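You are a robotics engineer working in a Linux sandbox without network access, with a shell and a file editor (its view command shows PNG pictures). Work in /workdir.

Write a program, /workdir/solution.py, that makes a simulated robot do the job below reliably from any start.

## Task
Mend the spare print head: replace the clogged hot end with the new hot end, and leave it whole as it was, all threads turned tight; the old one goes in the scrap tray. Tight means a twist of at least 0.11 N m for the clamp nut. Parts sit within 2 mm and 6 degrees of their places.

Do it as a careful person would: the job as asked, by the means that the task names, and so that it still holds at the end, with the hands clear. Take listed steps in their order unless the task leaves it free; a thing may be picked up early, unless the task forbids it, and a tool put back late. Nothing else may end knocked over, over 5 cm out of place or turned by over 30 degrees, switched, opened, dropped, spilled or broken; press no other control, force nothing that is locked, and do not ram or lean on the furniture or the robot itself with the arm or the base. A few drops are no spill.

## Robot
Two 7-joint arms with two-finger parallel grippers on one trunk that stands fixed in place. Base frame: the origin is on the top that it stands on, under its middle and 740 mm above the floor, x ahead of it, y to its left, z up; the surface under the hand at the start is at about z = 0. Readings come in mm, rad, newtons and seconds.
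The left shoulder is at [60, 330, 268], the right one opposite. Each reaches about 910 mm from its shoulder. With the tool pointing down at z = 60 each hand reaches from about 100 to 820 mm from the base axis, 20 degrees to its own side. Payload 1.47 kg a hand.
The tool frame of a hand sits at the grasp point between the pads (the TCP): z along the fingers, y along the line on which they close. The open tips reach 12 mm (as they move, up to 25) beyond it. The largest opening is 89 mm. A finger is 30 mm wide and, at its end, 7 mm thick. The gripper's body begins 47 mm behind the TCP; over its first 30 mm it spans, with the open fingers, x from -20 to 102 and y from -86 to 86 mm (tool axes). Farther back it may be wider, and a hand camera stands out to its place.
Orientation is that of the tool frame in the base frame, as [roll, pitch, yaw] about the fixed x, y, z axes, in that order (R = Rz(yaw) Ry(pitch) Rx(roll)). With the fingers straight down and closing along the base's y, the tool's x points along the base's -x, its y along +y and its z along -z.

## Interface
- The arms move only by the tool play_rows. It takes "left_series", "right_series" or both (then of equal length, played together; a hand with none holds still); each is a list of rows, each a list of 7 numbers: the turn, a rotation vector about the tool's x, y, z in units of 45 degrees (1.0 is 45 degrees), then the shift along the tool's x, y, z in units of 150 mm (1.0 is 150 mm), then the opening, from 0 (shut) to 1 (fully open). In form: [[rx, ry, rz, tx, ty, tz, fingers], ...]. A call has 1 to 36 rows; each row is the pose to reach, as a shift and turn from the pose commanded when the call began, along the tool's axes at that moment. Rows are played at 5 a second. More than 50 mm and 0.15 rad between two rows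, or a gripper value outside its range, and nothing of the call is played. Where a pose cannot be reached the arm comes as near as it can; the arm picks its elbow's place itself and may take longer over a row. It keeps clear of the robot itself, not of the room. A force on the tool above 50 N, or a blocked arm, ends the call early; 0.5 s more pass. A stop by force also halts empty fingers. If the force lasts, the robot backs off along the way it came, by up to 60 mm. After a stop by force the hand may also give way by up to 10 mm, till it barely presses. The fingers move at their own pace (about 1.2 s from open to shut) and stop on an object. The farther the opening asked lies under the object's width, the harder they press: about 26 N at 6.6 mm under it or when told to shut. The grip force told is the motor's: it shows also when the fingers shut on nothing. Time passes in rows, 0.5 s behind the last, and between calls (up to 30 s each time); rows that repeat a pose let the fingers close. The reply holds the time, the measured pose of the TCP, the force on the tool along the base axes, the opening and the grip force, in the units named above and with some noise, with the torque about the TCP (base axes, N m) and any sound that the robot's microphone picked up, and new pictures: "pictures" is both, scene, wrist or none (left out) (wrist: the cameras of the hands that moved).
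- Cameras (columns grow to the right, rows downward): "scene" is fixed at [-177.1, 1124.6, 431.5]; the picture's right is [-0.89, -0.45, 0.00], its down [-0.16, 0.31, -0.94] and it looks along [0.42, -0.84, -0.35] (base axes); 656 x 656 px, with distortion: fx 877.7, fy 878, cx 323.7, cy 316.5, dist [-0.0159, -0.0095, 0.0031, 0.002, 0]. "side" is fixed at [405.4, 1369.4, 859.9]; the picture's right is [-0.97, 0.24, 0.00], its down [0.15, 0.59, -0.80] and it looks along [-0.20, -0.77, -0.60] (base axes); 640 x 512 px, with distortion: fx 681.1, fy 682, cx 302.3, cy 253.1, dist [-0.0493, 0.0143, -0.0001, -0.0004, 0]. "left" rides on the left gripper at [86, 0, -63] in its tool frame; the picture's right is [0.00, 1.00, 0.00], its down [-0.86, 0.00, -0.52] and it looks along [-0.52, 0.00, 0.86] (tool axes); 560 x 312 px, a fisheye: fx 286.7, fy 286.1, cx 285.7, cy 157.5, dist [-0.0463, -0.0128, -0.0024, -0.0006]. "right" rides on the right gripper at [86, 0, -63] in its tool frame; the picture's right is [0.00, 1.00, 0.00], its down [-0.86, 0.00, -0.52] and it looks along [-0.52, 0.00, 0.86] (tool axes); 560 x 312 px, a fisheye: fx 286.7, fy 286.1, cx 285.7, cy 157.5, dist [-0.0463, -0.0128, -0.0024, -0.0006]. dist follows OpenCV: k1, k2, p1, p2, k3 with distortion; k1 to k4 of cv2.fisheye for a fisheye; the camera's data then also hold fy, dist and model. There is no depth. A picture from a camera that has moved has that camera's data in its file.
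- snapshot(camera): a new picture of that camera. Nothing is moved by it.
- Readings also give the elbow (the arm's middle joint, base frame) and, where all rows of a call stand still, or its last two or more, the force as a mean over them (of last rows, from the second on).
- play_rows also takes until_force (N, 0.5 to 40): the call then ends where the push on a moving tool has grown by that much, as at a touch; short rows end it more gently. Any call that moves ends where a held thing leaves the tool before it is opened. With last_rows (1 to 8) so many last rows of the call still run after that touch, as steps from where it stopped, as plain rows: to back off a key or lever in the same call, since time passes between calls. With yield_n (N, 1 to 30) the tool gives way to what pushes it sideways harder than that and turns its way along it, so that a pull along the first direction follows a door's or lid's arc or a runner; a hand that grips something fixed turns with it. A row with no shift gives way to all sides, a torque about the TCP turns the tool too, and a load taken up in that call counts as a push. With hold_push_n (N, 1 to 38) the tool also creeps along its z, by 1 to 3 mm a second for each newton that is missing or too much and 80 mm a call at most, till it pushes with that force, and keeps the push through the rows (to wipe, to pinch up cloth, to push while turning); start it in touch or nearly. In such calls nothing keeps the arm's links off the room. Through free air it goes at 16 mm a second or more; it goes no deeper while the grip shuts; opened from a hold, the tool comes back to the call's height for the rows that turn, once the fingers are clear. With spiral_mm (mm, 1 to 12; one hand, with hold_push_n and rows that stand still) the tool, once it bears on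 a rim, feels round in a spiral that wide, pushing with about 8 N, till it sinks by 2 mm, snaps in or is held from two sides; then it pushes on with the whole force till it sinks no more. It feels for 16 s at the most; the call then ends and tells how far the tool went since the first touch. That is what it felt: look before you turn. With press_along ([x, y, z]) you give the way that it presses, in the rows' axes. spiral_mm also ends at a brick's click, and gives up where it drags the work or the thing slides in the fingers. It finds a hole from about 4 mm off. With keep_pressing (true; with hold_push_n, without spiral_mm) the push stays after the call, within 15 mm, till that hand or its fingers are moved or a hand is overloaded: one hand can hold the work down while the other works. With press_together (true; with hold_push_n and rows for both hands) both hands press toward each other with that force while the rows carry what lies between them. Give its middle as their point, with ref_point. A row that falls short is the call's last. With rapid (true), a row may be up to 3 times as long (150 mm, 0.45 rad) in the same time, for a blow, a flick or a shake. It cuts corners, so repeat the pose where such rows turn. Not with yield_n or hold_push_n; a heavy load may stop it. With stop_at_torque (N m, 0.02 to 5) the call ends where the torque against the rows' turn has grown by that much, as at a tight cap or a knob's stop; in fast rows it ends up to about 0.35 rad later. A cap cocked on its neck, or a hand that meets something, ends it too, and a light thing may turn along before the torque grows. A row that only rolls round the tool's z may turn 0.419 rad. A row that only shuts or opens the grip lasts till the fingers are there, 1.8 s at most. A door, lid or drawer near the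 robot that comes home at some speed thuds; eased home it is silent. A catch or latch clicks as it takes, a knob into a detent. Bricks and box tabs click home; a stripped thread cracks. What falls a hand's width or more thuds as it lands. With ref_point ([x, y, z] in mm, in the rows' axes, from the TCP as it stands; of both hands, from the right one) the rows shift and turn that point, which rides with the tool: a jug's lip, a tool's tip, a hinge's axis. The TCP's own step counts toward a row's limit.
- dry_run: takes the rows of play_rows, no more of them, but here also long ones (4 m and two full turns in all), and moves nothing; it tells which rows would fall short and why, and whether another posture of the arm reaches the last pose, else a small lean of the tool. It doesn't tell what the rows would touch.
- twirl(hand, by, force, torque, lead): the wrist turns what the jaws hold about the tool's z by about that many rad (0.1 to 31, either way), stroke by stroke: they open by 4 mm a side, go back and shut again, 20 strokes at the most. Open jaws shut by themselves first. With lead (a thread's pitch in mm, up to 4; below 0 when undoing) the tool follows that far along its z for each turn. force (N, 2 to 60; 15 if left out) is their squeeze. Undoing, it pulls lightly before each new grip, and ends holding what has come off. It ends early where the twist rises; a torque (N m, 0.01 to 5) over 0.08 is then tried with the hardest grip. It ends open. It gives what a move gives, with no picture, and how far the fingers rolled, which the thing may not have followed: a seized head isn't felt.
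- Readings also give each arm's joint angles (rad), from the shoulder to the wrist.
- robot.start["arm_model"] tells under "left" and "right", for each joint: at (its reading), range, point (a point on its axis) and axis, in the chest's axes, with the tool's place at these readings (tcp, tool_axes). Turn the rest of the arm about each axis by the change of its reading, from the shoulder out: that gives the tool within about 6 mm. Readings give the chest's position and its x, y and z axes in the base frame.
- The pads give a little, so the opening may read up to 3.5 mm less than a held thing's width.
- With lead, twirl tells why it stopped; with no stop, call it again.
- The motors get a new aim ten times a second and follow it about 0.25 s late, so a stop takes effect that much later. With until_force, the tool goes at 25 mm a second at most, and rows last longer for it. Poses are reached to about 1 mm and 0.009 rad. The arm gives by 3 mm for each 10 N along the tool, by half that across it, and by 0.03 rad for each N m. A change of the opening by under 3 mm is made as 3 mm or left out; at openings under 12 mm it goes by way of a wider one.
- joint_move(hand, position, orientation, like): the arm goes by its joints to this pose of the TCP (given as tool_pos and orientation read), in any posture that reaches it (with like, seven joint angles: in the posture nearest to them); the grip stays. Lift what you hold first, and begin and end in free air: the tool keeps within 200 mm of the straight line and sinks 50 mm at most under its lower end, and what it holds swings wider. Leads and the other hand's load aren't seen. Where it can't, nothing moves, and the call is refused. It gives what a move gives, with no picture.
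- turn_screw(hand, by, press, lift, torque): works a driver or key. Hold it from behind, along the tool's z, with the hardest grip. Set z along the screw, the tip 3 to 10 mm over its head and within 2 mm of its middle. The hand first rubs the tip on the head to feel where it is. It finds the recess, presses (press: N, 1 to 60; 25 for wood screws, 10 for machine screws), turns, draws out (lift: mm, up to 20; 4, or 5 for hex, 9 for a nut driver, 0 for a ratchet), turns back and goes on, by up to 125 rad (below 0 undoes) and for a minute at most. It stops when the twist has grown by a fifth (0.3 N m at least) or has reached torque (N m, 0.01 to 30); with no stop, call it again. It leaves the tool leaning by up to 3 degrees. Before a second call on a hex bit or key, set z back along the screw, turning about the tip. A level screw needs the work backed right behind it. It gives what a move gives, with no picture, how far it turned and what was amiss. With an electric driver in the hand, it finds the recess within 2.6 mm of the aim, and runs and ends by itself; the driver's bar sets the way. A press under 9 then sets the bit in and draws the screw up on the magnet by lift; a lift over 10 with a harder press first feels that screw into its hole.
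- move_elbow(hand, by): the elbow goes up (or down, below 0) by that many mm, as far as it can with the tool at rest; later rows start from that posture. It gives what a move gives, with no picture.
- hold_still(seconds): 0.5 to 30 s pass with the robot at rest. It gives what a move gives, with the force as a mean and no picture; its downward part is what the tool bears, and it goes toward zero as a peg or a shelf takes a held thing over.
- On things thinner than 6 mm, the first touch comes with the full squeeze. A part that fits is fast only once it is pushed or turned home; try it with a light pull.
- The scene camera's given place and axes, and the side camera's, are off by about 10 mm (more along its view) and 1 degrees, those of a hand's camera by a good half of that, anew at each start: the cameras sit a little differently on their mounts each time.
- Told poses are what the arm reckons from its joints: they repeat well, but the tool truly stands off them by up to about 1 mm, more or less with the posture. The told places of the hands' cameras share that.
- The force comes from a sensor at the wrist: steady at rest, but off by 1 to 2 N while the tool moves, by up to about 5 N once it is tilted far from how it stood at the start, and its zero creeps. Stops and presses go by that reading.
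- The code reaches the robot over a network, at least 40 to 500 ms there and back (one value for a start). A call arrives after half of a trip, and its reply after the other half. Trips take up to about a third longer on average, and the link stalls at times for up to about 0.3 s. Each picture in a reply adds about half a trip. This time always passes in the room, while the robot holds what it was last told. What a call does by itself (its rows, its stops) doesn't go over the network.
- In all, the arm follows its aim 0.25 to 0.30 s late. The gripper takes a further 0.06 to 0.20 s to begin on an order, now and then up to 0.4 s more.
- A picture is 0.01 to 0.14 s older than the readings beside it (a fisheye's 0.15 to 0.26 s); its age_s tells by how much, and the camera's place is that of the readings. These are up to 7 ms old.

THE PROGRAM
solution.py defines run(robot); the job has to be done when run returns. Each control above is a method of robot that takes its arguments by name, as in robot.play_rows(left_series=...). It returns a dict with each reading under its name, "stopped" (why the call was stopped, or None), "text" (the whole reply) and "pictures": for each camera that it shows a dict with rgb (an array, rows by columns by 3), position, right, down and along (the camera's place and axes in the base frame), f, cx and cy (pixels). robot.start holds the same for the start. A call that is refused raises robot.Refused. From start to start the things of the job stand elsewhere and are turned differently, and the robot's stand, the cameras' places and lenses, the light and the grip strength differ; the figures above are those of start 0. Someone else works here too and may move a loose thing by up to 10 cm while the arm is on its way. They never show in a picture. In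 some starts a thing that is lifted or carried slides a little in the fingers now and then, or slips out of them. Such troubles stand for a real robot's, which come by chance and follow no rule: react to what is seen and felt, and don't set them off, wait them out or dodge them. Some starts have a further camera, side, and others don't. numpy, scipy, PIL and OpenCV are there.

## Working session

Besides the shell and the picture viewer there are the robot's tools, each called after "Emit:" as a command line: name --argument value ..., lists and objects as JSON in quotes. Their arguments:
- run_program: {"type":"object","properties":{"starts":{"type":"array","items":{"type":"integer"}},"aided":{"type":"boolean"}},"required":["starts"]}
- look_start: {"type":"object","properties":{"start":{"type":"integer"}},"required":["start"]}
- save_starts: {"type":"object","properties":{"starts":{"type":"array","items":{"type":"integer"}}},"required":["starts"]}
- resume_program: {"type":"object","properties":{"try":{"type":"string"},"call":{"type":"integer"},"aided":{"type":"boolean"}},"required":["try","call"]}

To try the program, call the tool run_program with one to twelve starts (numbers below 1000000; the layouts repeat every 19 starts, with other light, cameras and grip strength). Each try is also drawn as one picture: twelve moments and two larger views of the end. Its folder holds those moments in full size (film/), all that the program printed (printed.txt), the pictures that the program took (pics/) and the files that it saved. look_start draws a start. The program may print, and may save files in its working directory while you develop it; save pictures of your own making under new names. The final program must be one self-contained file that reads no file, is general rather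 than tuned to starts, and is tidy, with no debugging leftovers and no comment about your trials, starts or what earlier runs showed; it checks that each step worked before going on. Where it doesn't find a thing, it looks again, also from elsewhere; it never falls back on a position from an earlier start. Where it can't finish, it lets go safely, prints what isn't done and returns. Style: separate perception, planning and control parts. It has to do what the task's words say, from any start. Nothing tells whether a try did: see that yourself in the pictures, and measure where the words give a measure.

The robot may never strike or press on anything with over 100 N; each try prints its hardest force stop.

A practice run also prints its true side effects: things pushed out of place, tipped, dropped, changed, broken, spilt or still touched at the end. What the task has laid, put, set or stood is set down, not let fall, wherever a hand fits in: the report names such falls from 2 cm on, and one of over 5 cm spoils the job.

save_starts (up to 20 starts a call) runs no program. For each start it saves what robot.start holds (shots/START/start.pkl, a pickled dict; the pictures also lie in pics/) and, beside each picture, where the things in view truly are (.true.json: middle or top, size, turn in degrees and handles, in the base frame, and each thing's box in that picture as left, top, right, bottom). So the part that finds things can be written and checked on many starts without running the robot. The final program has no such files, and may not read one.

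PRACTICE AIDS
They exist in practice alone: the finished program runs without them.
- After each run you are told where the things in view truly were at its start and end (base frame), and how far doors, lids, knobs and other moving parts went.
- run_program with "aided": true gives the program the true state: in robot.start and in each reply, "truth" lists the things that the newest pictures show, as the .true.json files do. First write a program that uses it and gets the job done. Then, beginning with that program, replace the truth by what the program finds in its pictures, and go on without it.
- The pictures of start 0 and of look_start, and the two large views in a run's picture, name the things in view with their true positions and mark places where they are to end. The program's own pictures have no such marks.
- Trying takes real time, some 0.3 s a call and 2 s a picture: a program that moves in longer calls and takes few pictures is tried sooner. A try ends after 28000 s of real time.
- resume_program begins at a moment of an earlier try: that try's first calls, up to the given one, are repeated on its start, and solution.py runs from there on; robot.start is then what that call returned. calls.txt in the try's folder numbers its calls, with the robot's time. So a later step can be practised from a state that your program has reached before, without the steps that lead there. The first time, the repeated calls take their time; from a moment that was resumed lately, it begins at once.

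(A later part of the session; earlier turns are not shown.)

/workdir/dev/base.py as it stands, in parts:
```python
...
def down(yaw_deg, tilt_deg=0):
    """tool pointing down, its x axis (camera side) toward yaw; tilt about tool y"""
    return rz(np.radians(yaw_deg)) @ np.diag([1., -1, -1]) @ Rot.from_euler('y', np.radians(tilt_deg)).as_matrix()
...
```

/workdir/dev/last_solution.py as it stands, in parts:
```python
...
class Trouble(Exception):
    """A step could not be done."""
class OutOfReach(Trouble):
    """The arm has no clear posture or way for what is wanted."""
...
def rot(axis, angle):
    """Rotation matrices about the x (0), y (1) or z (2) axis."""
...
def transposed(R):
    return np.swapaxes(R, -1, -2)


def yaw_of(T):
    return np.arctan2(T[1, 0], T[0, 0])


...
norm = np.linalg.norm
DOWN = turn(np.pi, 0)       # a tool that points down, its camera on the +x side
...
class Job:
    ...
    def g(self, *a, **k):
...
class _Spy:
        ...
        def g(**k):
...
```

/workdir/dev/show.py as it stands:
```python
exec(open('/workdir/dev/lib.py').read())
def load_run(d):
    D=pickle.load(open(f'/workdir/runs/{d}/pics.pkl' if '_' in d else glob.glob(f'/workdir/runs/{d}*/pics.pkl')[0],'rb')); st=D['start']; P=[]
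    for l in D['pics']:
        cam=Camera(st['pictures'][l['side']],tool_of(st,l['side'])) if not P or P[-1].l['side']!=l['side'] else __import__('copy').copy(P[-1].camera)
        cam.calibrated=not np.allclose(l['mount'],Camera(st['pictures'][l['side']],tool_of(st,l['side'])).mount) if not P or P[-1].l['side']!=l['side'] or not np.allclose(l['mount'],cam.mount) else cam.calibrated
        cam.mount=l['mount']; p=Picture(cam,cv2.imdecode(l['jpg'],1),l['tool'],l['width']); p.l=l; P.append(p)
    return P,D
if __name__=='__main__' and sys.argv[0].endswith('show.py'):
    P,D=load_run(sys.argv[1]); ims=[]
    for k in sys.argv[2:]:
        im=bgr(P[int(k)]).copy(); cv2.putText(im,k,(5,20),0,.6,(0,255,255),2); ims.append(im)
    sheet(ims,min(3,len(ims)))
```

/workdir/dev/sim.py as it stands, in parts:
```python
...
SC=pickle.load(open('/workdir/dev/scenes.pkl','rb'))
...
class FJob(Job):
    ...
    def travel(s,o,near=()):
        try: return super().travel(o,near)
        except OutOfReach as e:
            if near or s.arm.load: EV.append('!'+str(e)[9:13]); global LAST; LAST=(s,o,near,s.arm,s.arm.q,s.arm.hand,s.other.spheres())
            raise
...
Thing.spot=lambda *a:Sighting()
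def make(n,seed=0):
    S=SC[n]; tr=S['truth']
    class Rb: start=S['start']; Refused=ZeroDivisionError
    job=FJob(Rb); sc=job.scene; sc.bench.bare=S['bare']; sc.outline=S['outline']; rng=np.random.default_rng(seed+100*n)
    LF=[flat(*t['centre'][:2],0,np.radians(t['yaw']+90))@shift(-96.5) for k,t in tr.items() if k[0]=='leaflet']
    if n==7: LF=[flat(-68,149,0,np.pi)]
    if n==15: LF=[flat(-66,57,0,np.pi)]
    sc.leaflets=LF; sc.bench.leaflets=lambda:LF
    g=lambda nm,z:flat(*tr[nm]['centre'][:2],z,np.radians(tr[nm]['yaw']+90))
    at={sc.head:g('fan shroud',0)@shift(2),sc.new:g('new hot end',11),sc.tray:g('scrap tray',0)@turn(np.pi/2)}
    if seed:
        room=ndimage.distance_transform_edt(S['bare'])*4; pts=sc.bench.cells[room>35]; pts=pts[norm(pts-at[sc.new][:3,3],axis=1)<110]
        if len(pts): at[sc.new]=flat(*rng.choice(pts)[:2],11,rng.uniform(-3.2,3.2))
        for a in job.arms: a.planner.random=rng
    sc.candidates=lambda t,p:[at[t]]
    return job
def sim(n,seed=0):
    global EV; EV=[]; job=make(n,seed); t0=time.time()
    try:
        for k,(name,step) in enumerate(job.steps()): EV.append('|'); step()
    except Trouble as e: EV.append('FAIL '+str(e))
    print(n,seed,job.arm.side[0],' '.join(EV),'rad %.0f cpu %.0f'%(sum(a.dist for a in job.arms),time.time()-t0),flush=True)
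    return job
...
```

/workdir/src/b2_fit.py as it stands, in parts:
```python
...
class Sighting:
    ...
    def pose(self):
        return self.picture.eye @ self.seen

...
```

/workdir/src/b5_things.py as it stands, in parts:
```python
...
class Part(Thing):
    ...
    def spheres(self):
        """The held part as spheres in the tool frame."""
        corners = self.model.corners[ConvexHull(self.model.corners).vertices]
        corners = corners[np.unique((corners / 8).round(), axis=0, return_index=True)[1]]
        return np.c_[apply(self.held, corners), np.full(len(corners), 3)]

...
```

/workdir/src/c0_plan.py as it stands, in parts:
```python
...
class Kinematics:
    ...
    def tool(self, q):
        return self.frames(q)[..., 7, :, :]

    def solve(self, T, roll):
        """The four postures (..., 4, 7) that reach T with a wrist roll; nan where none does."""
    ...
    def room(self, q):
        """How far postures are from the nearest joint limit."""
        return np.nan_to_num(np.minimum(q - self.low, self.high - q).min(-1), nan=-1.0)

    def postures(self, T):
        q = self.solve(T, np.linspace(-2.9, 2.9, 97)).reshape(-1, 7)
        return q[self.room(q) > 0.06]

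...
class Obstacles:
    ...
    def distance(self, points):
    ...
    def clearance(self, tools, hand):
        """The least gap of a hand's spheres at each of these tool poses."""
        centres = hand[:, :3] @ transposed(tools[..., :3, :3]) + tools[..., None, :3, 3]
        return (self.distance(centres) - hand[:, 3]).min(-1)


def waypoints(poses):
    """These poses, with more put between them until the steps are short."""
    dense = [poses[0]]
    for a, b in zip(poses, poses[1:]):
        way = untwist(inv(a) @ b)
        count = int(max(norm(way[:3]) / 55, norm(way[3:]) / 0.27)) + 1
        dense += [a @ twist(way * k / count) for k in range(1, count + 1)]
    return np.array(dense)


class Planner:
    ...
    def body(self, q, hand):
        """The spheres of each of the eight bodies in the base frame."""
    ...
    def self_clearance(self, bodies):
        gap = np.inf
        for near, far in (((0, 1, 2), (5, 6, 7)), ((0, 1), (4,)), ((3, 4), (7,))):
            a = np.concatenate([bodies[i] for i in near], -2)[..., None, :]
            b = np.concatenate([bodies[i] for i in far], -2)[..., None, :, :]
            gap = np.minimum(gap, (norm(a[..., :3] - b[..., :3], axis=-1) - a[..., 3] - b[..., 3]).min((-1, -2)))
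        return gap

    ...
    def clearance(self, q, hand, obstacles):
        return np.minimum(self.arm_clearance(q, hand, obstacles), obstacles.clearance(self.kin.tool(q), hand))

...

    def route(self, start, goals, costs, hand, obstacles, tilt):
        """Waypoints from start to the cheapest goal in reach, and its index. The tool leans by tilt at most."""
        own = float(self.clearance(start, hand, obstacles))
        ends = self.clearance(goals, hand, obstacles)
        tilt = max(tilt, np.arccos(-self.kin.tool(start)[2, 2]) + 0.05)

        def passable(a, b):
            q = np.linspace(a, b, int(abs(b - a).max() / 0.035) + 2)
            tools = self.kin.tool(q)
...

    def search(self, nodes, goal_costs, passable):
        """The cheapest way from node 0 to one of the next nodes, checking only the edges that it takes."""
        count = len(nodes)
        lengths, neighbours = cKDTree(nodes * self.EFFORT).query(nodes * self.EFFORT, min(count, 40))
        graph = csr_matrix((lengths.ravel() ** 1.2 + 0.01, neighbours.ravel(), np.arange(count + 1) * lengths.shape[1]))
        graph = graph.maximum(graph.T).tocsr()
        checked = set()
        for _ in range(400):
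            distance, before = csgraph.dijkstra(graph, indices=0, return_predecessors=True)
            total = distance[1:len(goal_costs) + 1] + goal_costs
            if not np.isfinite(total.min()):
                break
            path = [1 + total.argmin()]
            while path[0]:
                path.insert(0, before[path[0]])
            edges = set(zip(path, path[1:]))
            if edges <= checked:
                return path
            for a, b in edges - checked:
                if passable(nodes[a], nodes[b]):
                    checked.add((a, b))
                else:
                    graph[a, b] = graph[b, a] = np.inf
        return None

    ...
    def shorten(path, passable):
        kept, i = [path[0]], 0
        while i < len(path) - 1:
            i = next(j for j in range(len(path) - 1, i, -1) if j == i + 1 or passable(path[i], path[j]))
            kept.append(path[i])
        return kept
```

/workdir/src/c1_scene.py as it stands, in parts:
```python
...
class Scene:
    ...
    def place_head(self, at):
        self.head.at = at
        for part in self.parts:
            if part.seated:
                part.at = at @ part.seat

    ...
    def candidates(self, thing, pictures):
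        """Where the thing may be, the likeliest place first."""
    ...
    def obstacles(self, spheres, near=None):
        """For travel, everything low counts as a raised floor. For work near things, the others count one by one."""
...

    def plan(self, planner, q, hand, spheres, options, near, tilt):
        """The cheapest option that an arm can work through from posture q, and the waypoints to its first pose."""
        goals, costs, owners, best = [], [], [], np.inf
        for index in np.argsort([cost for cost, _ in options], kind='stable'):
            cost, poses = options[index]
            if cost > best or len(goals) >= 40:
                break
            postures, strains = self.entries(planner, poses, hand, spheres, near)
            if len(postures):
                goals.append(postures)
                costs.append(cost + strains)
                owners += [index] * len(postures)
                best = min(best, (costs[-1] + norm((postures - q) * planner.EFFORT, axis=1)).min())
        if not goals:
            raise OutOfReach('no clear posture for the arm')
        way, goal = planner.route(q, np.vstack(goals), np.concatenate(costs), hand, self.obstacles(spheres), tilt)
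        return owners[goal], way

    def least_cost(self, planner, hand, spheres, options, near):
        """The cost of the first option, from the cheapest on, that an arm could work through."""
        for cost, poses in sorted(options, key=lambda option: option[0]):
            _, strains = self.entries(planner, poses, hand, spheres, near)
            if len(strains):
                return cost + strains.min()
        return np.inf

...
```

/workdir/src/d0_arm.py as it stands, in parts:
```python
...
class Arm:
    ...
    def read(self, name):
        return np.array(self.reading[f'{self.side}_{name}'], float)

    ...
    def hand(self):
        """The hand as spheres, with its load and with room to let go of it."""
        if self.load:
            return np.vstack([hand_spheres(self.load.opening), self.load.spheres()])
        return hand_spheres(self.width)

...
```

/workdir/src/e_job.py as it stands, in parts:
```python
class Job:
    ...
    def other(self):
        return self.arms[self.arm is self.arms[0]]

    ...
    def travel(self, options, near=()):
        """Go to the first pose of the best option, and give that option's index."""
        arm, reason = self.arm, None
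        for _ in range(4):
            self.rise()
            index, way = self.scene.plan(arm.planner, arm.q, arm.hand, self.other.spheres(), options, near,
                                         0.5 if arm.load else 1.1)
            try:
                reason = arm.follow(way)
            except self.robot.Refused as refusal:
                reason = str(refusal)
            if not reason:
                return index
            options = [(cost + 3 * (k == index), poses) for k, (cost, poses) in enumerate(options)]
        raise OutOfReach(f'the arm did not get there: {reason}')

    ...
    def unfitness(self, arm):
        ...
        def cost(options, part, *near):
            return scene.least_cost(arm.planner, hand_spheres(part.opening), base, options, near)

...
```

```bash
cd /workdir; cat src/b0_cam.py src/b1_model.py src/b2_fit.py; cat dev/hot.py; ls; ls v | head -50
```

```text
# =============================================================================
# PERCEPTION
# =============================================================================

class Camera:
    """A hand camera: its fisheye lens and its mount on the tool, which is calibrated on the print head."""
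    MOUNT_ERROR = np.array([8, 8, 8, 0.012, 0.012, 0.012])

    def __init__(self, data, tool):
        self.focal = np.array([data['f'], data['fy']])
        self.centre = np.array([data['cx'], data['cy']])
        self.distortion = np.r_[1, data['dist']][::-1]
        axes = Rotation.from_matrix(np.array([data['right'], data['down'], data['along']]).T).as_matrix()
        self.mount = inv(tool) @ pose(data['position'], axes)
        self.calibrated = False
        rows, columns = np.indices(np.shape(data['rgb'])[:2])
        self.field = self.rays(np.dstack([columns, rows])).astype(np.float32)

    def pixels(self, points):
        """Where points of the camera's frame appear."""
        radius = np.maximum(np.hypot(points[..., 0], points[..., 1]), 1e-9)
        angle = np.minimum(np.arctan2(radius, points[..., 2]), 1.5)
        scale = angle * np.polyval(self.distortion, angle ** 2) / radius
        return self.centre + self.focal * points[..., :2] * scale[..., None]

    def rays(self, pixels):
        plane = (pixels - self.centre) / self.focal
        radius = np.maximum(norm(plane, axis=-1, keepdims=True), 1e-9)
        angle = radius
        for _ in range(10):
            angle = np.minimum(radius / np.polyval(self.distortion, angle ** 2), 1.5)
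        return np.concatenate([plane / radius * np.sin(angle), np.cos(angle)], -1)


class Picture:
    """A hand camera's picture, with the tool's pose and the opening when it was taken."""

    def __init__(self, camera, rgb, tool, opening):
        self.camera, self.tool, self.opening = camera, tool, opening
        self.rgb = np.asarray(rgb, np.float32)

    @property
    def eye(self):
        return self.tool @ self.camera.mount

    def pixels(self, points):
        return self.camera.pixels(apply(inv(self.eye), points))

    def on_level(self, pixels, height):
        """Where the rays of these pixels meet a level plane."""
        rays = self.camera.rays(np.asarray(pixels, float)) @ self.eye[:3, :3].T
        return self.eye[:3, 3] + rays * (height - self.eye[2, 3]) / np.minimum(rays[..., 2:], -0.05)

    def sample(self, layer, points):
        """A layer's values where an array of points (rows, columns, 3) appears; 0 outside the picture."""
        return cv2.remap(layer.astype(np.float32), self.pixels(points).astype(np.float32), None, cv2.INTER_LINEAR)

    def open_view(self):
        """The pixels that show the room: not the dark corners, nor the fingers."""
        mask = (self.camera.field[..., 2] > 0.55).astype(np.uint8)
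        for solid in fingers(round(self.opening), 4).solids:
            corners = self.camera.pixels(apply(inv(self.camera.mount), solid.corners))
            cv2.fillConvexPoly(mask, cv2.convexHull(corners.round().astype(np.int32)), 0)
        return mask > 0

    def bench(self):
        """The pixels of bare bench top: smooth regions with the colour of the bluest large one."""
        level = np.log(cv2.GaussianBlur(self.rgb, (0, 0), 1.3) + 8)
        slope = np.hypot(cv2.Sobel(level, cv2.CV_32F, 1, 0), cv2.Sobel(level, cv2.CV_32F, 0, 1)).max(2) / 8
        smooth = self.open_view & (slope < max(0.028, 3.2 * np.percentile(slope[self.open_view], 25)))
        labels, _ = ndimage.label(ndimage.binary_opening(smooth, iterations=2))
        area = np.bincount(labels.ravel())
        red, green, blue = (np.bincount(labels.ravel(), level[..., c].ravel()) / area for c in range(3))
        area[0] = 0
        blueness, greenness, light = blue - red, 2 * green - red - blue, (red + green + blue) / 3
        large = np.flatnonzero((area > 3000) & (light > np.log(25)) & (light < np.log(190)) & (abs(blueness - 0.3) < 0.3))
        if not len(large):
            return np.zeros(labels.shape, bool)
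        best = large[blueness[large].argmax()]
        alike = ((area > 120) & (abs(blueness - blueness[best]) < 0.135) & (abs(greenness - greenness[best]) < 0.08)
                 & (abs(light - light[best]) < 0.9) & (light < np.log(205)))
        return alike[labels]

    def paints(self):
        """How much each pixel looks like each paint, from -1 to 1, judged against the bench nearby."""
        level = np.log(cv2.GaussianBlur(self.rgb, (0, 0), 0.8) + 8)
        weight = self.bench.astype(np.float32)[..., None]
        usual = np.median(level[self.bench], axis=0) if self.bench.any() else np.log([72, 88, 98])
        nearby = cv2.GaussianBlur(np.dstack([level * weight, weight])[::4, ::4], (0, 0), 5)
        nearby = (nearby[..., :3] + 0.01 * usual) / (nearby[..., 3:] + 0.01)
        red, green, blue = np.moveaxis(level - cv2.resize(nearby, level.shape[1::-1]), -1, 0)
        warm, light = red - blue, (red + green + blue) / 3
        paints = {
            'blue': (-warm - 0.4) / 0.2,
            'red': (red - green - 0.55 - 1.5 * np.maximum(green - blue - 0.2, 0)) / 0.2,
            'black': np.minimum((-light - 0.45) / 0.25, (0.6 - abs(warm - 0.2)) / 0.2),
            'metal': np.minimum.reduce([(warm - 0.11) / 0.07, (0.9 - warm) / 0.2, (light + 0.5) / 0.2,
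                                        (red - green + 0.05) / 0.05]),
        }
        return {name: (np.clip(layer, -1, 1) * self.open_view).astype(np.float32) for name, layer in paints.items()}


class Solid:
    """A convex piece of a thing, in one paint."""

    def __init__(self, corners, paint):
        self.corners, self.paint = np.array(corners, float), paint
        hull = ConvexHull(self.corners)
        self.planes = np.unique(hull.equations.round(5), axis=0)
        self.edges = []         # point, direction and the normals of the two faces that meet there
        for face, neighbours in enumerate(hull.neighbors):
            for k, other in enumerate(neighbours):
                normals = hull.equations[[face, other], :3]
                if other > face and normals[0] @ normals[1] < 0.9999:
                    a, b = self.corners[np.delete(hull.simplices[face], k)]
                    count = int(np.clip(round(norm(b - a) / 1.6), 1, 50))
                    self.edges += [(a + (b - a) * (i + 0.5) / count, (b - a) / norm(b - a), *normals)
                                   for i in range(count)]

    def depth(self, points):
        return -(points @ self.planes[:, :3].T + self.planes[:, 3]).max(-1)


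def block(x, y, z, paint, radius=0):
    """A box between these bounds; its upright edges may be rounded."""
    arc = np.linspace(0, np.pi / 2, 4 if radius else 1)
    return Solid([(x[i] + (2 * i - 1) * radius * (np.cos(a) - 1), y[j] + (2 * j - 1) * radius * (np.sin(a) - 1), h)
                  for i in (0, 1) for j in (0, 1) for a in arc for h in z], paint)


def lathe(axis, profile, paint, centre=(0, 0), sides=24):
    """A turned piece about the x (0) or z (2) axis; the profile lists (place, diameter)."""
    angles = (np.arange(sides) + 0.5) * 2 * np.pi / sides
    rings = [(centre[0] + d / 2 * np.cos(a), centre[1] + d / 2 * np.sin(a), at) for at, d in profile for a in angles]
    return Solid(np.roll(rings, 1 if axis == 0 else 0, axis=1), paint)


class Model:
    """A thing's shape as convex pieces, with points along its edges."""

    def __init__(self, solids):
        self.solids = solids
        self.corners = np.vstack([solid.corners for solid in solids])
        edges, paints = [], []
        for solid in solids:
            own = np.array(solid.edges)
            for other in solids:
                if other is not solid:
                    own = own[other.depth(own[:, 0]) < (-0.05 if other.paint == solid.paint else 0.05)]
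            edges.append(own)
            paints += [solid.paint] * len(own)
        self.edges, self.edge_paints = np.vstack(edges), np.array(paints)

    def hides(self, eye, points):
        """Which points lie behind the thing, seen from eye."""
        rays = points - eye
        millimetre = 1 / norm(rays, axis=-1)
        hidden = np.zeros(len(points), bool)
        for solid in self.solids:
            slope = rays @ solid.planes[:, :3].T + 1e-9
            cut = -(solid.planes[:, :3] @ eye + solid.planes[:, 3]) / slope
            enter, leave = np.where(slope < 0, cut, 0).max(1), np.where(slope > 0, cut, np.inf).min(1)
            hidden |= enter + 0.25 * millimetre < np.minimum(leave, 1 - 0.5 * millimetre)
        return hidden

    def draw(self, picture, at):
        """The thing as a picture would show it: the corner of a window, and each paint's pixels in it."""
        outlines = [picture.pixels(apply(at, solid.corners)) for solid in self.solids]
        corner = np.vstack(outlines).min(0).astype(int) - 6
        canvas = np.zeros((np.vstack(outlines).max(0).astype(int) + 8 - corner)[::-1], np.uint8)
        paints = sorted({solid.paint for solid in self.solids})
        tops = [apply(at, solid.corners)[:, 2].max() for solid in self.solids]
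        for i in np.argsort(tops):
            outline = cv2.convexHull(((outlines[i] - corner) * 16).astype(np.int32))
            cv2.fillConvexPoly(canvas, outline, 1 + paints.index(self.solids[i].paint), shift=4)
        return corner, {paint: canvas == 1 + k for k, paint in enumerate(paints)}

    def visible_edges(self, eye):
        """Indices of the edge points on outlines and sharp creases that eye can see."""
        facing = np.einsum('nfi,ni->nf', self.edges[:, 2:], eye - self.edges[:, 0]) > 0
        sharp = (self.edges[:, 2] * self.edges[:, 3]).sum(-1) < 0.5
        drawn = np.flatnonzero((facing[:, 0] != facing[:, 1]) | (facing[:, 0] & sharp))
        return drawn[~self.hides(eye, self.edges[drawn, 0])]


@functools.cache
def fingers(opening, slack):
    """The two fingers and their knuckles in the tool frame."""
    tip, half = tip_reach(opening), opening / 2
    return Model([block((-15 - slack, 15 + slack), (side * (half - slack), side * (half + thick + slack)),
                        (-70, end + slack), 'black')
                  for side in (1, -1) for thick, end in ((7, tip), (15, tip - 10), (32, tip - 40))])


def joined(*placed):
    """One model from models at their poses."""
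    return Model([Solid(apply(at, solid.corners), solid.paint) for model, at in placed for solid in model.solids])


# The head's frame lies on the bench under the fork, with x toward the two posts.
CARRIAGE = Model([block((-34.8, 32.8), (-32.9, 32.9), (28, 30.9), 'black', 4)]
                 + [lathe(2, [(30.9, 10), (55.8, 10)], 'metal', (23, y)) for y in (-14, 14)]
                 + [block((-2.8, 2.8), (6.2 * s, 12 * s), (30.9, 46), 'metal') for s in (-1, 1)])
NUT = Model([lathe(2, [(0, 10.2), (13.2, 10.2)], 'red'), lathe(2, [(13.2, 20.8), (22, 20.8)], 'red'),
             lathe(2, [(22, 5.4), (22.1, 5.4)], 'hole')])
SHROUD = Model([block((-35, 31.1), (-22, 22), (24.9, 28), 'blue'), block((-34, 6), (-20, 20), (28, 37.4), 'black', 3),
                lathe(2, [(37.4, 14.3), (37.6, 14.3)], 'metal', (-14, 0))]
               + [block((-35, 8.2), (20 * s, 22 * s), (0.5, 24.9), 'blue') for s in (-1, 1)]
               + [lathe(2, [(28, 6), (28.1, 6)], 'hole', (23, y)) for y in (-14, 14)])
HEAT_SINK = Model([lathe(0, [(a, d), (b, d)], 'metal') for a, b, d in
                   ((-12.3, 12.6, 21.7), (14.2, 17.9, 15.6), (17.9, 24, 11.7), (24, 27.9, 15.6))]
                  + [lathe(0, [(27.9, 8.3), (33.5, 8.3)], 'blue')])
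HEATER = Model([block((-27.3, -15.5), (-9.9, 9.9), (-7.9, 7.9), 'metal')])
HOT_END = joined((HEAT_SINK, shift()), (HEATER, shift()))
NUT_SEAT, SHROUD_SEAT, HOT_END_SEAT = shift(23, -14, 59), shift(z=31), shift(-20.4, 0, 44)
HEAD = joined((CARRIAGE, shift()), (HOT_END, HOT_END_SEAT), (SHROUD, SHROUD_SEAT), (NUT, NUT_SEAT))
TRAY = Model([block((-65, 65), (-50, 50), (0, 25), 'red', 8)])
# A leaflet's frame lies at the middle of its foot, with x toward its back.
LEAN = turn(np.radians(30), 1)
LEAFLET = Model([Solid(apply(LEAN, block((0, 1), (-210, 210), (0, 306), '').corners), 'metal'),
                 block((0, 190), (-210, 210), (0, 1), 'metal')])


def blurred(information, spread):
    """What is left of the information about a pose when a further error comes on top."""
    return information @ inv(np.eye(6) + np.diag(np.square(spread)) @ information)


class Sighting:
    """A thing's pose in one picture, from fitting its edges to the picture's."""
    FLOOR = (0.15, 0.15, 0.15, 0.003, 0.003, 0.002)     # what no fit does better than

    def __init__(self, model, picture, guess, spread, reaches=(5, 3.5, 2.5, 2, 1.5), screens=()):
        self.model, self.picture = model, picture
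        self.seen = expected = inv(picture.eye) @ guess         # the pose in the camera's frame
        self.screens = [(fingers(round(picture.opening), 0), picture.tool), *screens]
        prior = np.diag(np.asarray(spread, float) ** -2.0)
        self.information, self.support = np.zeros((6, 6)), 0.0
        for reach in reaches:
            points, normals, targets, weights = self.match(reach)
            if len(points) < 15:
                return
            for _ in range(4):
                gaps = ((self.project(points) - targets) * normals).sum(-1)
                moved = [((self.project(apply(twist(step), points)) - targets) * normals).sum(-1) for step in 1e-4 * np.eye(6)]
                J = (np.array(moved) - gaps) / 1e-4
                trust = weights / (1 + (gaps / (0.3 * reach)) ** 2) ** 2
                self.information = (J * trust) @ J.T
                pull = (J * trust) @ gaps + prior @ untwist(inv(expected) @ self.seen)
                self.seen = self.seen @ twist(-np.linalg.solve(self.information + prior, pull))
        self.support = float(np.mean(weights * (abs(gaps) < 0.8)))      # the share of edges that the picture bears out
        self.information = blurred(self.information, self.FLOOR)

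    @property
    def pose(self):
        return self.picture.eye @ self.seen

    def project(self, points):
        return self.picture.camera.pixels(apply(self.seen, points))

    def match(self, reach):
        """For each visible edge point: its normal in the picture, and the best edge within reach along it."""
        picture, placed = self.picture, self.pose
        shown = self.model.visible_edges(inv(self.seen)[:3, 3])
        for screen, at in self.screens:
            shown = shown[~screen.hides(apply(inv(at), picture.eye[:3, 3]), apply(inv(at) @ placed, self.model.edges[shown, 0]))]
        pixels = self.project(self.model.edges[shown, 0])
        inside = ((pixels > 6) & (pixels < np.array(picture.rgb.shape[1::-1]) - 7)).all(-1)
        shown, pixels = shown[inside], pixels[inside]
        points, directions, first, second = np.moveaxis(self.model.edges[shown], 1, 0)
        if not len(points):
            return points, pixels, pixels, np.zeros(0)
        along = self.project(points + 0.1 * directions) - pixels
        spacing = norm(along, axis=-1) / 0.1
        along /= 0.1 * spacing[:, None]
        normals = along[:, ::-1] * (1, -1)
        normals *= np.sign(((self.project(points + 0.1 * (first + second)) - pixels) * normals).sum(-1))[:, None]

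        offsets = np.arange(-reach - 1, reach + 1.1, 0.5)
        grid = (pixels[:, None] + offsets[:, None] * normals[:, None]).astype(np.float32)
        profile = np.mean([cv2.remap(picture.rgb, grid + np.float32(k * along[:, None]), None, cv2.INTER_CUBIC)
                           for k in (-1.2, 0, 1.2)], axis=0)
        change = (profile[:, :-2] - profile[:, 2:]) / (profile.mean((1, 2))[:, None, None] + 25)
        strength = norm(change, axis=-1)
        for paint, colour in (('blue', (-1.6, 0, 1)), ('red', (1, -1, -0.3))):
            own = self.model.edge_paints[shown] == paint
            strength[own] *= np.clip(0.35 + (change[own] @ colour) / (strength[own] + 1e-6), 0.35, 1.3)
        offsets = offsets[1:-1]
        peaks = (strength[:, 1:-1] >= strength[:, :-2]) & (strength[:, 1:-1] > strength[:, 2:])
        best = 1 + (peaks * np.sqrt(strength[:, 1:-1]) * np.exp(-0.5 * (offsets[1:-1] / reach) ** 2)).argmax(1)
        a, b, c = (strength[np.arange(len(best)), best + k] for k in (-1, 0, 1))
        found = offsets[best] + 0.25 * np.clip((a - c) / np.minimum(a - 2 * b + c, -1e-6), -1, 1)
        weights = peaks.any(1) * np.clip((b - 0.06) / 0.12, 0, 1)
        return points, normals, pixels + found[:, None] * normals, weights


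def clearest(sightings):
    return max(sightings, key=lambda sighting: sighting.support, default=None)


def fuse(sightings, guess, spread, calibrate=None):
    """The pose that fits several sightings. The mount of the camera to calibrate is fitted too."""
    prior = np.r_[spread, Camera.MOUNT_ERROR if calibrate else np.full(6, 1e-6)] ** -2.0

    def misfit(s, v):
        return untwist(inv(s.picture.eye @ twist(v[6:]) @ s.seen) @ guess @ twist(v[:6]))

    v = np.zeros(12)
    for step in range(6):
        H, pull = np.diag(prior), prior * v
        for s in sightings:
            gap = misfit(s, v)
            J = np.array([misfit(s, v + d) - gap for d in 1e-4 * np.eye(12)]) / 1e-4
            sure = s.information if calibrate or s.picture.camera.calibrated else blurred(s.information, Camera.MOUNT_ERROR)
            trust = 1 / (1 + gap @ sure @ gap / 40) if step > 1 else 1
            H += trust * J @ sure @ J.T
            pull += trust * J @ sure @ gap
        v -= np.linalg.solve(H, pull)
    if calibrate:
        calibrate.mount = calibrate.mount @ twist(v[6:])
    return guess @ twist(v[:6])


exec(open('/workdir/dev/show.py').read().split("if __name__")[0])
def hot_pics(runs):
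    out=[]
    for r in runs:
        P,D=load_run(r)
        for k,p in enumerate(P):
            tr={t['name']:t for t in p.l['truth'] or []}
            at=p.l['at']
            for n in ('new hot end','clogged hot end'):
                if n in tr and p.camera.calibrated:
                    d=norm(np.array(tr[n]['centre'])-p.eye[:3,3])
                    u=p.pixels(np.array(tr[n]['centre'],float))
                    if d<200 and 60<u[0]<500 and 40<u[1]<290: out.append((r,k,p,n,tr[n],d))
    return out
def unwrap(p,T,r,xs,angs):
    X,A=np.meshgrid(xs,angs); pts=apply(T,np.dstack([X,r*np.sin(A),r*np.cos(A)]))
    return cv2.remap(p.rgb,p.pixels(pts).astype(np.float32),None,cv2.INTER_CUBIC)
def load_hot(f='hot'):
    out=[]
    for r,k,q,n,t,d in pickle.load(open(f'/workdir/dev/{f}.pkl','rb')):
        c=Camera.__new__(Camera); c.__dict__=q['cam']; p=Picture(c,q['rgb'],q['tool'],q['opening']); p.l=q['l']; out.append((r,k,p,n,t,d))
    return out
build.sh
dev
pics
runs
shots
solution.py
src
start0
tools_list.py
v
a.jpg
a.png
all_scene.jpg
all_side.jpg
b.jpg
b.png
c.jpg
heads.jpg
leaf.jpg
nut.png
```

```bash
cd /workdir; cat > /tmp/t1.py <<'E'
exec(open('/workdir/dev/sim.py').read())
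job=make(3)
for a in job.arms: print(a.side,a.kin.low,a.kin.high)
a=job.arms[0]; job.scene.place_head(job.scene.candidates(job.scene.head,0)[0])
ob=job.scene.obstacles(job.arms[1].spheres())
q=np.random.default_rng(0).uniform(a.kin.low,a.kin.high,(20000,7))
t=time.time(); g=np.concatenate([a.planner.clearance(p,a.hand,ob) for p in np.array_split(q,100)]); print(time.time()-t,(g>16).mean())
T=a.kin.tool(q); tilt=np.arccos(-T[:,2,2]); print([( (g>16)&(tilt<x)).mean() for x in (.5,1,1.3,1.6)])
t=time.time()
for k in range(100): a.planner.clearance(q[k*15:k*15+15],a.hand,ob)
print(time.time()-t)
for n in sorted(SC):
    tr=SC[n]['truth']; print(n,[(k[:5],np.round(tr[k]['centre'][:2]).tolist(),round(tr[k]['yaw'])) for k in ('fan shroud','new hot end','scrap tray')])
E
OMP_NUM_THREADS=1 python3 /tmp/t1.py
```

```text
left [-3.05 -2.02 -3.05 -0.05 -3.05 -1.66 -3.05] [3.05 2.06 3.05 3.16 3.05 3.11 3.05]
right [-3.05 -2.02 -3.05 -0.05 -3.05 -1.66 -3.05] [3.05 2.06 3.05 3.16 3.05 3.11 3.05]
4.675260305404663 0.19265
[np.float64(0.007), np.float64(0.02915), np.float64(0.05005), np.float64(0.0737)]
0.3572428226470947
0 [('fan s', [228.0, 370.0], -90), ('new h', [319.0, 323.0], 154), ('scrap', [230.0, 570.0], -87)]
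1 [('fan s', [228.0, 370.0], -90), ('new h', [196.0, 146.0], 154), ('scrap', [230.0, 570.0], -87)]
2 [('fan s', [112.0, -143.0], -45), ('new h', [362.0, -245.0], 88), ('scrap', [2.0, -187.0], -92)]
3 [('fan s', [228.0, 370.0], -90), ('new h', [305.0, 193.0], -97), ('scrap', [230.0, 570.0], -87)]
4 [('fan s', [228.0, 370.0], -90), ('new h', [235.0, 264.0], 48), ('scrap', [230.0, 570.0], -87)]
5 [('fan s', [228.0, 270.0], -90), ('new h', [133.0, 208.0], -176), ('scrap', [230.0, 470.0], -87)]
6 [('fan s', [112.0, -72.0], -45), ('new h', [307.0, -278.0], 18), ('scrap', [35.0, -155.0], 53)]
7 [('fan s', [122.0, 80.0], 90), ('new h', [40.0, 95.0], 95), ('scrap', [120.0, -120.0], 93)]
8 [('fan s', [228.0, 270.0], -90), ('new h', [332.0, 197.0], -133), ('scrap', [230.0, 470.0], -87)]
9 [('fan s', [228.0, 170.0], -90), ('new h', [117.0, 197.0], 85), ('scrap', [230.0, 370.0], -87)]
10 [('fan s', [228.0, 270.0], -90), ('new h', [338.0, 214.0], 96), ('scrap', [133.0, 184.0], -102)]
11 [('fan s', [228.0, 370.0], -90), ('new h', [238.0, 272.0], -47), ('scrap', [230.0, 570.0], -87)]
13 [('fan s', [228.0, 270.0], -90), ('new h', [274.0, 343.0], 47), ('scrap', [230.0, 470.0], -87)]
15 [('fan s', [122.0, 80.0], 90), ('new h', [237.0, 64.0], -5), ('scrap', [120.0, -120.0], 93)]
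```

```bash
cd /workdir; python3 - <<'E'
import re
p='src/c0_plan.py'; s=open(p).read()
a=s.index("    def route(self"); b=s.index("    def search(self")
s=s[:a]+'''    def route(self, start, goals, costs, hand, obstacles):
        """Waypoints from start to the cheapest goal in reach, and its index. The tool leans no more than it has to."""
        own = float(self.clearance(start, hand, obstacles))
        costs = costs + np.where(self.clearance(goals, hand, obstacles) > min(own, 4), 0, np.inf)
        distances = norm((goals - start) * self.EFFORT, axis=1)

        def passable(a, b):
            q = np.linspace(a, b, int(abs(b - a).max() / 0.035) + 2)
            tools = self.kin.tool(q)
            if tilt_of(tools).max() > max(tilt, tilt_of(tools[[0, -1]]).max() + 0.1):
                return False
            # Close to either end the route may be as tight as that end is.
            way = np.r_[0, np.cumsum(norm(np.diff(tools[:, :3, 3], axis=0), axis=1))]
            gap = self.clearance(q, hand, obstacles)
            need = np.minimum(np.minimum(gap[0] + way / 10, gap[-1] + (way[-1] - way) / 10) - 1.5, self.MARGIN)
            return (gap >= need).all()

        tilt, direct = 0.6, costs + distances
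        for i in np.argsort(direct)[:12]:
            if direct[i] < direct.min() + 1 and passable(start, goals[i]):
                return [goals[i]], i
        chosen = np.union1d(np.argsort(costs + 0.15 * distances)[:150], np.argsort(direct)[:50])
        chosen = chosen[np.isfinite(costs[chosen])]
        for count, tilt in ((4000, 0.6), (8000, 1.35), (20000, 1.5)) if len(chosen) else ():
            anchors = self.kin.tool(np.vstack([start, goals[chosen]]))[:, :3, 3]
            nodes = np.vstack([start, goals[chosen], self.roadmap(anchors, count, tilt, hand, obstacles)])
            path = self.search(nodes, costs[chosen], passable)
            if path:
                return self.shorten(nodes[path], passable)[1:], chosen[path[-1] - 1]
        raise OutOfReach('no clear way for the arm')

    def roadmap(self, anchors, count, tilt, hand, obstacles):
        """Clear postures with the tool pointing down or leaning by up to tilt, over the anchors and all round."""
        uniform = self.random.uniform
        places = uniform((-150, -450, 130), (550, 450, 600), (count, 3)) + self.kin.shoulder * (0, 1, 0)
        near = count // 4
        places[:near] = anchors[0] + uniform((-60, -60, 0), (60, 60, 220), (near, 3))
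        places[near:2 * near] = self.random.choice(anchors[1:], near) + uniform((-60, -60, 0), (60, 60, 220), (near, 3))
        lean = rot(1, np.maximum(0, uniform(-0.5, tilt - 0.1, count)))
        tools = pose(places, rot(2, uniform(-np.pi, np.pi, count)) @ lean @ rot(2, uniform(-np.pi, np.pi, count))) @ DOWN
        q = self.kin.solve(tools, uniform(-2.9, 2.9, count)).reshape(-1, 7)
        q = self.random.permutation(q[self.kin.room(q) > 0.08])[:count // 2]
        gaps = [self.clearance(part, hand, obstacles) for part in np.array_split(q, len(q) // 200 + 1)]
        return q[np.concatenate(gaps) > self.MARGIN]

'''+s[b:]
s=s.replace('''def waypoints(poses):''','''def tilt_of(tools):
    """How far tools lean from pointing straight down."""
    return np.arccos(np.clip(-tools[..., 2, 2], -1, 1))


def waypoints(poses):''')
open(p,'w').write(s)
p='src/c1_scene.py'; s=open(p).read()
s=s.replace("options, near, tilt):","options, near):").replace("self.obstacles(spheres), tilt)","self.obstacles(spheres))")
open(p,'w').write(s)
p='src/e_job.py'; s=open(p).read()
s=s.replace("""options, near,
                                         0.5 if arm.load else 1.1)""","options, near)")
open(p,'w').write(s)
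E
time OMP_NUM_THREADS=1 python3 dev/sim.py [0]
```

```text
1 0 l | 1.1 inf swap | -2.6 | | | | | 2.6 rad 34 cpu 37
0 0 l | 6.0 inf swap | -2.6 | | | | | 2.6 rad 26 cpu 37
2 0 l | 0.4 1.7 swap | -2.6 | | | | | 2.6 rad 29 cpu 17
3 0 l | 1.1 inf swap | -2.6 | | | | | 2.6 rad 27 cpu 33
4 0 l | 7.1 inf swap | -2.6 | | | | | 2.6 rad 29 cpu 33
5 0 l | 4.5 18.4 swap | -2.6 | | | | | 2.6 rad 26 cpu 30
6 0 r | inf inf swap | -2.6 | !post swap !post swap !post swap !post swap !post swap !post swap FAIL the fan shroud does not get to its place rad 39 cpu 27
7 0 r | 6.7 6.0 swap | -2.6 | | tilt tilt | | | 2.6 rad 25 cpu 26
9 0 l | 1.8 1.4 swap | -2.6 | | | !post swap | | 2.6 rad 37 cpu 21
8 0 l | 1.1 16.1 swap | -2.6 | | | | | 2.6 rad 28 cpu 39
10 0 l | 1.6 1.5 swap | -2.6 | !post swap | | | | 2.6 rad 48 cpu 34
11 0 r | 7.1 inf swap | -2.6 | | | !post swap FAIL no clear posture for the arm rad 28 cpu 37
13 0 l | 7.1 22.1 swap | -2.6 | | | !post swap !post swap !post swap !post swap !post swap !post swap FAIL the new hot end does not get to its place rad 35 cpu 34
15 0 r | 4.2 3.5 swap | -2.6 | | tilt tilt | | | tilt 2.6 rad 24 cpu 34/workdir/dev/sim.py:17: RuntimeWarning: invalid value encountered in arccos
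  if s.load and np.arccos(-s.kin.tool(np.linspace(s._q,g,20))[:,2,2]).max()>.6: EV.append('tilt')
/workdir/dev/sim.py:17: RuntimeWarning: invalid value encountered in arccos
  if s.load and np.arccos(-s.kin.tool(np.linspace(s._q,g,20))[:,2,2]).max()>.6: EV.append('tilt')

real	3m45.311s
user	6m38.120s
sys	0m32.582s
```

```bash
cd /workdir; sed -i 's/np.arccos(-s.kin.tool(np.linspace(s._q,g,20))\[:,2,2\]).max()>.6/tilt_of(s.kin.tool(np.linspace(s._q,g,20))).max()>.7/' dev/sim.py
python3 - <<'E'
p='/workdir/dev/sim.py'; s=open(p).read()
s=s.replace("global LAST; LAST=(s,o,near,s.arm,s.arm.q,s.arm.hand,s.other.spheres())","global LAST; LAST=(s,o,near,s.arm,s.arm.q,s.arm.hand,s.other.spheres()); WHY and why(*LAST)")
s=s.replace("def make(n,seed=0):",'''WHY=False
def why(job,options,near,arm,q,hand,sph):
    sc=job.scene; pl=arm.planner; print('WHY',arm.side,[t.name for t in near],len(options),'other tool',job.other.tool[:3,3])
    for c,poses in sorted(options,key=lambda o:o[0])[:5]:
        P=waypoints(poses); ob=sc.obstacles(sph,near); free=sc.obstacles(sph)
        cen=hand[:,:3]@transposed(P[:,:3,:3])+P[:,None,:3,3]; g=ob.distance(cen)-hand[:,3]; i,j=np.unravel_index(g.argmin(),g.shape)
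        Q=arm.kin.postures(P[0]); Q2=arm.kin.postures(P[-1])
        def best(Q):
            if not len(Q): return None
            b=pl.body(Q,hand); links=np.concatenate(b[3:7],-2); o=(free.distance(links[...,:3])-links[...,3]).min(-1); se=pl.self_clearance(b); k=np.minimum(o,se).argmax(); return len(Q),'obst %.0f self %.0f'%(o[k],se[k]),Q[k].round(1).tolist()
        print(' ',P[-1][:3,3],'yaw %.0f'%np.degrees(yaw_of(P[-1])),'hand gap %.1f'%g.min(),hand[j],cen[i,j],'first %.1f'%free.clearance(P[0],hand),best(Q),best(Q2))
    raise Trouble('why')
def make(n,seed=0):''')
open(p,'w').write(s)
E
cat > /tmp/t2.py <<'E'
exec(open('/workdir/dev/sim.py').read())
WHY=True
for n in sys.argv[1:]: sim(int(n))
E
(OMP_NUM_THREADS=1 python3 /tmp/t2.py 6 9 10 > /tmp/o1 & OMP_NUM_THREADS=1 python3 /tmp/t2.py 11 13 > /tmp/o2; wait); cat /tmp/o1 /tmp/o2
```

```text
WHY right ['print head'] 1 other tool [-303.73  120.    420.  ]
  [103.51 -80.49  68.  ] yaw 45 hand gap 0.9 [  0.  -44.  -34.4  17. ] [ 72.4  -49.37 102.4 ] first 30.1 (127, 'obst 118 self 118', [2.5, -1.3, -1.0, 2.8, -1.0, 1.5, 1.4]) (120, 'obst 102 self 105', [2.5, -1.1, -1.3, 2.9, -1.2, 1.2, 1.4])
6 0 r | inf inf swap | -2.6 | !post FAIL why rad 22 cpu 17
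WHY right ['new hot end'] 5 other tool [ 60.  -90.1 420. ]
  [117.  197.   30.5] yaw 175 hand gap -21.8 [   0.    0. -175.   50.] [117.   197.   260.25] first -18.6 (89, 'obst 15 self 177', [0.4, 0.7, 1.3, 1.9, -0.8, 1.1, -1.1]) (94, 'obst -12 self 180', [-2.1, -0.5, -2.7, 2.0, -0.4, 0.7, -1.3])
  [117.21 199.44  31.31] yaw 175 hand gap -36.9 [   0.    0. -175.   50.] [119.04 220.31 259.4 ] first -27.5 (62, 'obst 4 self 157', [-2.7, -1.2, -1.5, 1.7, -1.2, 1.7, -0.9]) (75, 'obst -31 self 180', [-1.8, -0.6, -3.0, 1.8, -0.1, 0.9, -1.5])
  [116.79 194.56  31.31] yaw 175 hand gap -8.7 [   0.   20. -112.   35.] [117.35 200.98 253.59] first -8.7 (103, 'obst 31 self 176', [0.2, 0.9, 1.5, 2.0, -1.1, 1.2, -0.9]) (109, 'obst 12 self 180', [0.5, 0.8, 1.1, 2.0, -1.1, 0.8, -0.9])
  [117.4  201.62  31.75] yaw 175 hand gap -44.6 [   0.    0. -175.   50.] [120.73 239.67 256.66] first -36.0 (51, 'obst -1 self 172', [0.9, 0.6, 0.8, 1.6, -0.4, 1.3, -1.3]) (50, 'obst -38 self 179', [1.3, 0.6, 0.2, 1.7, -0.1, 1.0, -1.5])
  [116.6  192.38  31.75] yaw 175 hand gap 1.3 [   0.   20. -112.   35.] [116.17 187.47 253.67] first 1.3 (110, 'obst 45 self 178', [-3.0, -0.9, -1.6, 2.1, -1.2, 1.1, -0.8]) (121, 'obst 34 self 179', [0.4, 0.8, 1.1, 2.1, -1.2, 0.7, -0.8])
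9 0 r | 1.8 1.4 swap | -2.6 | | | !post FAIL why rad 21 cpu 10
WHY right ['print head'] 1 other tool [-303.63  540.    420.  ]
  [216. 270.  68.] yaw 0 hand gap -3.2 [ -38.    0. -103.   26.] [178. 270. 243.] first -3.2 (49, 'obst 42 self 178', [1.5, 0.6, -0.3, 1.5, 0.2, 1.1, 1.2]) (47, 'obst 17 self 179', [-2.2, -0.8, -2.6, 1.5, -0.4, 1.0, 1.6])
10 0 r | 1.6 1.5 swap | -2.6 | !post FAIL why rad 20 cpu 10
WHY left ['new hot end'] 5 other tool [ 480.1 -329.9  420. ]
  [238.  272.   30.5] yaw 43 hand gap -8.7 [  7.   -24.5    4.56   9.  ] [226.41 294.69  25.94] first 30.4 (139, 'obst 129 self 75', [2.7, 0.4, -2.6, 2.6, -2.9, -0.9, -2.5]) (82, 'obst 86 self 76', [1.8, 0.1, -1.6, 2.7, -2.9, -0.4, -2.4])
  [239.67 270.21  31.31] yaw 43 hand gap -4.9 [  7.   -24.5    4.56   9.  ] [227.83 293.17  29.72] first 28.1 (143, 'obst 142 self 82', [1.4, -0.3, -0.8, 2.6, 2.8, -0.9, -1.6]) (109, 'obst 85 self 83', [2.8, -0.2, -2.3, 2.6, 2.8, -0.5, -1.6])
  [236.33 273.79  31.31] yaw 43 hand gap -10.0 [  7.   -24.5    4.56   9.  ] [225.23 295.96  23.86] first 28.1 (107, 'obst 106 self 69', [2.9, 0.5, -2.9, 2.7, -2.9, -0.8, -2.5]) (85, 'obst 107 self 67', [0.2, -0.1, -0.1, 2.8, -2.9, -0.3, -2.5])
  [241.16 268.61  31.75] yaw 43 hand gap -3.4 [ 11.   -20.5   20.06   4.5 ] [232.58 293.94  16.65] first 26.5 (143, 'obst 93 self 88', [1.3, -1.1, -0.8, 2.8, -0.7, 1.5, 1.8]) (132, 'obst 99 self 89', [2.6, -0.4, -1.9, 2.6, 2.5, -0.7, -1.1])
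  [234.84 275.39  31.75] yaw 43 hand gap -10.9 [  7.   -24.5    4.56   9.  ] [224.33 296.93  21.95] first 26.5 (77, 'obst 84 self 55', [0.1, -0.5, -0.0, 2.8, -2.9, -0.7, -2.5]) (82, 'obst 109 self 46', [0.3, -0.2, -0.4, 2.9, -2.7, -0.3, -2.9])
11 0 l | 7.1 inf swap | -2.6 | | | !post FAIL why rad 23 cpu 32
WHY left ['new hot end'] 5 other tool [ 480. -330.  420.]
  [274.  343.   30.5] yaw 137 hand gap -8.8 [  7.   -24.5    4.56   9.  ] [252.17 329.86  25.94] first 30.4 (143, 'obst 152 self 91', [1.9, 0.4, -2.2, 2.6, -2.7, -0.9, -1.4]) (110, 'obst 105 self 95', [2.4, -0.1, -2.4, 2.6, 3.0, -0.4, -0.6])
  [275.67 344.79  31.31] yaw 137 hand gap -5.0 [  7.   -24.5    4.56   9.  ] [253.59 331.38  29.72] first 28.1 (143, 'obst 135 self 93', [1.0, -0.2, -1.0, 2.5, 3.0, -0.9, -0.7]) (135, 'obst 112 self 106', [1.8, -0.6, -1.7, 2.6, 2.3, -0.7, 0.1])
  [272.33 341.21  31.31] yaw 137 hand gap -10.0 [  7.   -24.5    4.56   9.  ] [250.99 328.59  23.86] first 28.1 (140, 'obst 132 self 80', [0.5, -0.3, -0.3, 2.6, 2.9, -0.8, -0.4]) (96, 'obst 112 self 83', [2.4, -0.0, -2.2, 2.7, 2.8, -0.4, -0.3])
  [277.16 346.39  31.75] yaw 137 hand gap -4.0 [ 11.   -20.5   20.06   4.5 ] [252.49 336.06  16.65] first 26.5 (140, 'obst 108 self 101', [2.3, 0.8, -2.5, 2.8, 0.5, 1.3, 1.8]) (134, 'obst 93 self 93', [1.8, -0.9, -1.7, 2.6, 2.2, -0.9, 0.1])
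  [270.84 339.61  31.75] yaw 137 hand gap -12.9 [  0.   -52.83 -49.08  18.  ] [228.37 294.06  68.12] first 26.5 (113, 'obst 143 self 71', [1.3, -0.6, -0.8, 2.8, 2.4, -1.0, 0.4]) (103, 'obst 109 self 73', [1.2, -0.1, -0.8, 2.8, 2.4, -0.4, 0.4])
13 0 l | 7.1 22.1 swap | -2.6 | | | !post FAIL why rad 17 cpu 30
```

```bash
cd /workdir; cat dev/show.py; ls runs | tail -15; cat shots/11/pics/*scene*.true.json 2>/dev/null | head -c 2500; ls shots/11 shots/11/* | head -20
```

```text
exec(open('/workdir/dev/lib.py').read())
def load_run(d):
    D=pickle.load(open(f'/workdir/runs/{d}/pics.pkl' if '_' in d else glob.glob(f'/workdir/runs/{d}*/pics.pkl')[0],'rb')); st=D['start']; P=[]
    for l in D['pics']:
        cam=Camera(st['pictures'][l['side']],tool_of(st,l['side'])) if not P or P[-1].l['side']!=l['side'] else __import__('copy').copy(P[-1].camera)
        cam.calibrated=not np.allclose(l['mount'],Camera(st['pictures'][l['side']],tool_of(st,l['side'])).mount) if not P or P[-1].l['side']!=l['side'] or not np.allclose(l['mount'],cam.mount) else cam.calibrated
        cam.mount=l['mount']; p=Picture(cam,cv2.imdecode(l['jpg'],1),l['tool'],l['width']); p.l=l; P.append(p)
    return P,D
if __name__=='__main__' and sys.argv[0].endswith('show.py'):
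    P,D=load_run(sys.argv[1]); ims=[]
    for k in sys.argv[2:]:
        im=bgr(P[int(k)]).copy(); cv2.putText(im,k,(5,20),0,.6,(0,255,255),2); ims.append(im)
    sheet(ims,min(3,len(ims)))
018_start5
019_start5
020_start5
021_start1
021_start10
021_start11
021_start13
021_start15
021_start2
021_start3
021_start4
021_start6
021_start7
021_start8
021_start9
{"time_s": 0.0, "things": [{"name": "new hot end", "centre": [238.0, 272.0, 11.0], "size": [22.0, 67.0, 22.0], "yaw": -47.0, "tilt": 0, "foot_top_z": [0.0, 22.0], "box": [335, 370, 355, 385]}, {"name": "fan shroud", "centre": [228.0, 370.0, 50.0], "size": [44.0, 66.0, 38.0], "yaw": -90.0, "tilt": 0, "foot_top_z": [31.0, 69.0], "box": [282, 354, 336, 389]}, {"name": "clamp nut", "centre": [253.0, 356.0, 70.0], "size": [21.0, 21.0, 22.0], "yaw": -90.0, "tilt": 0, "foot_top_z": [59.0, 81.0], "box": [292, 344, 306, 361]}, {"name": "clogged hot end", "centre": [209.0, 370.0, 44.0], "size": [22.0, 67.0, 22.0], "yaw": -90.0, "tilt": 0, "foot_top_z": [33.0, 55.0], "box": [323, 370, 340, 386]}, {"name": "scrap", "top": [230.0, 570.0, 4.0], "size": [124.0, 94.0], "yaw": -87.0}, {"name": "ball bearing", "centre": [290.0, -14.0, 16.0], "size": [22.0, 22.0, 7.0], "yaw": -90.0, "tilt": 0, "foot_top_z": [12.0, 19.0], "box": [375, 330, 387, 336]}, {"name": "ball bearing", "centre": [289.0, -48.0, 15.0], "size": [22.0, 22.0, 7.0], "yaw": 0.0, "tilt": 90, "foot_top_z": [3.0, 27.0], "box": [382, 323, 394, 334]}, {"name": "ball bearing", "centre": [289.0, -88.0, 15.0], "size": [22.0, 22.0, 7.0], "yaw": 0.0, "tilt": 90, "foot_top_z": [3.0, 27.0]}, {"name": "ball bearing", "centre": [289.0, -128.0, 15.0], "size": [22.0, 22.0, 7.0], "yaw": 0.0, "tilt": 90, "foot_top_z": [3.0, 27.0]}, {"name": "axle pin", "centre": [141.0, -30.0, 7.0], "size":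 [14.0, 16.0, 35.0], "yaw": -170.0, "tilt": 90, "foot_top_z": [0.0, 14.0], "box": [462, 342, 469, 350]}, {"name": "leaflet", "centre": [479.0, -280.0, 133.0], "size": [420.0, 193.0, 265.0], "yaw": -90.0, "tilt": 0, "foot_top_z": [0.0, 265.0], "box": [281, 182, 413, 329]}, {"name": "axle pin", "centre": [141.0, -90.0, 7.0], "size": [14.0, 16.0, 35.0], "yaw": -175.0, "tilt": 90, "foot_top_z": [0.0, 14.0], "box": [462, 334, 480, 343]}, {"name": "scrap tray", "centre": [230.0, 570.0, 13.0], "size": [130.0, 100.0, 25.0], "yaw": -87.0, "tilt": 0, "foot_top_z": [0.0, 25.0], "box": [171, 409, 287, 469]}, {"name": "axle pin", "centre": [142.0, -150.0, 7.0], "size": [14.0, 16.0, 35.0], "yaw": -180.0, "tilt": 90, "foot_top_z": [0.0, 14.0], "box": [471, 327, 490, 337]}, {"name": "leaflet", "centre": [403.0, 442.0, 133.0], "size": [420.0, 193.0, 265.0], "yaw": -90.0, "tilt": 0, "foot_top_z": [0.0, 265.0], "box": [31, 208, 297, 457]}]}shots/11/start.pkl

shots/11:
pics
start.pkl

shots/11/pics:
000_left.json
000_left.png
000_left.true.json
000_right.json
000_right.png
000_right.true.json
000_scene.json
000_scene.png
000_scene.true.json
000_side.json
000_side.png
000_side.true.json
```

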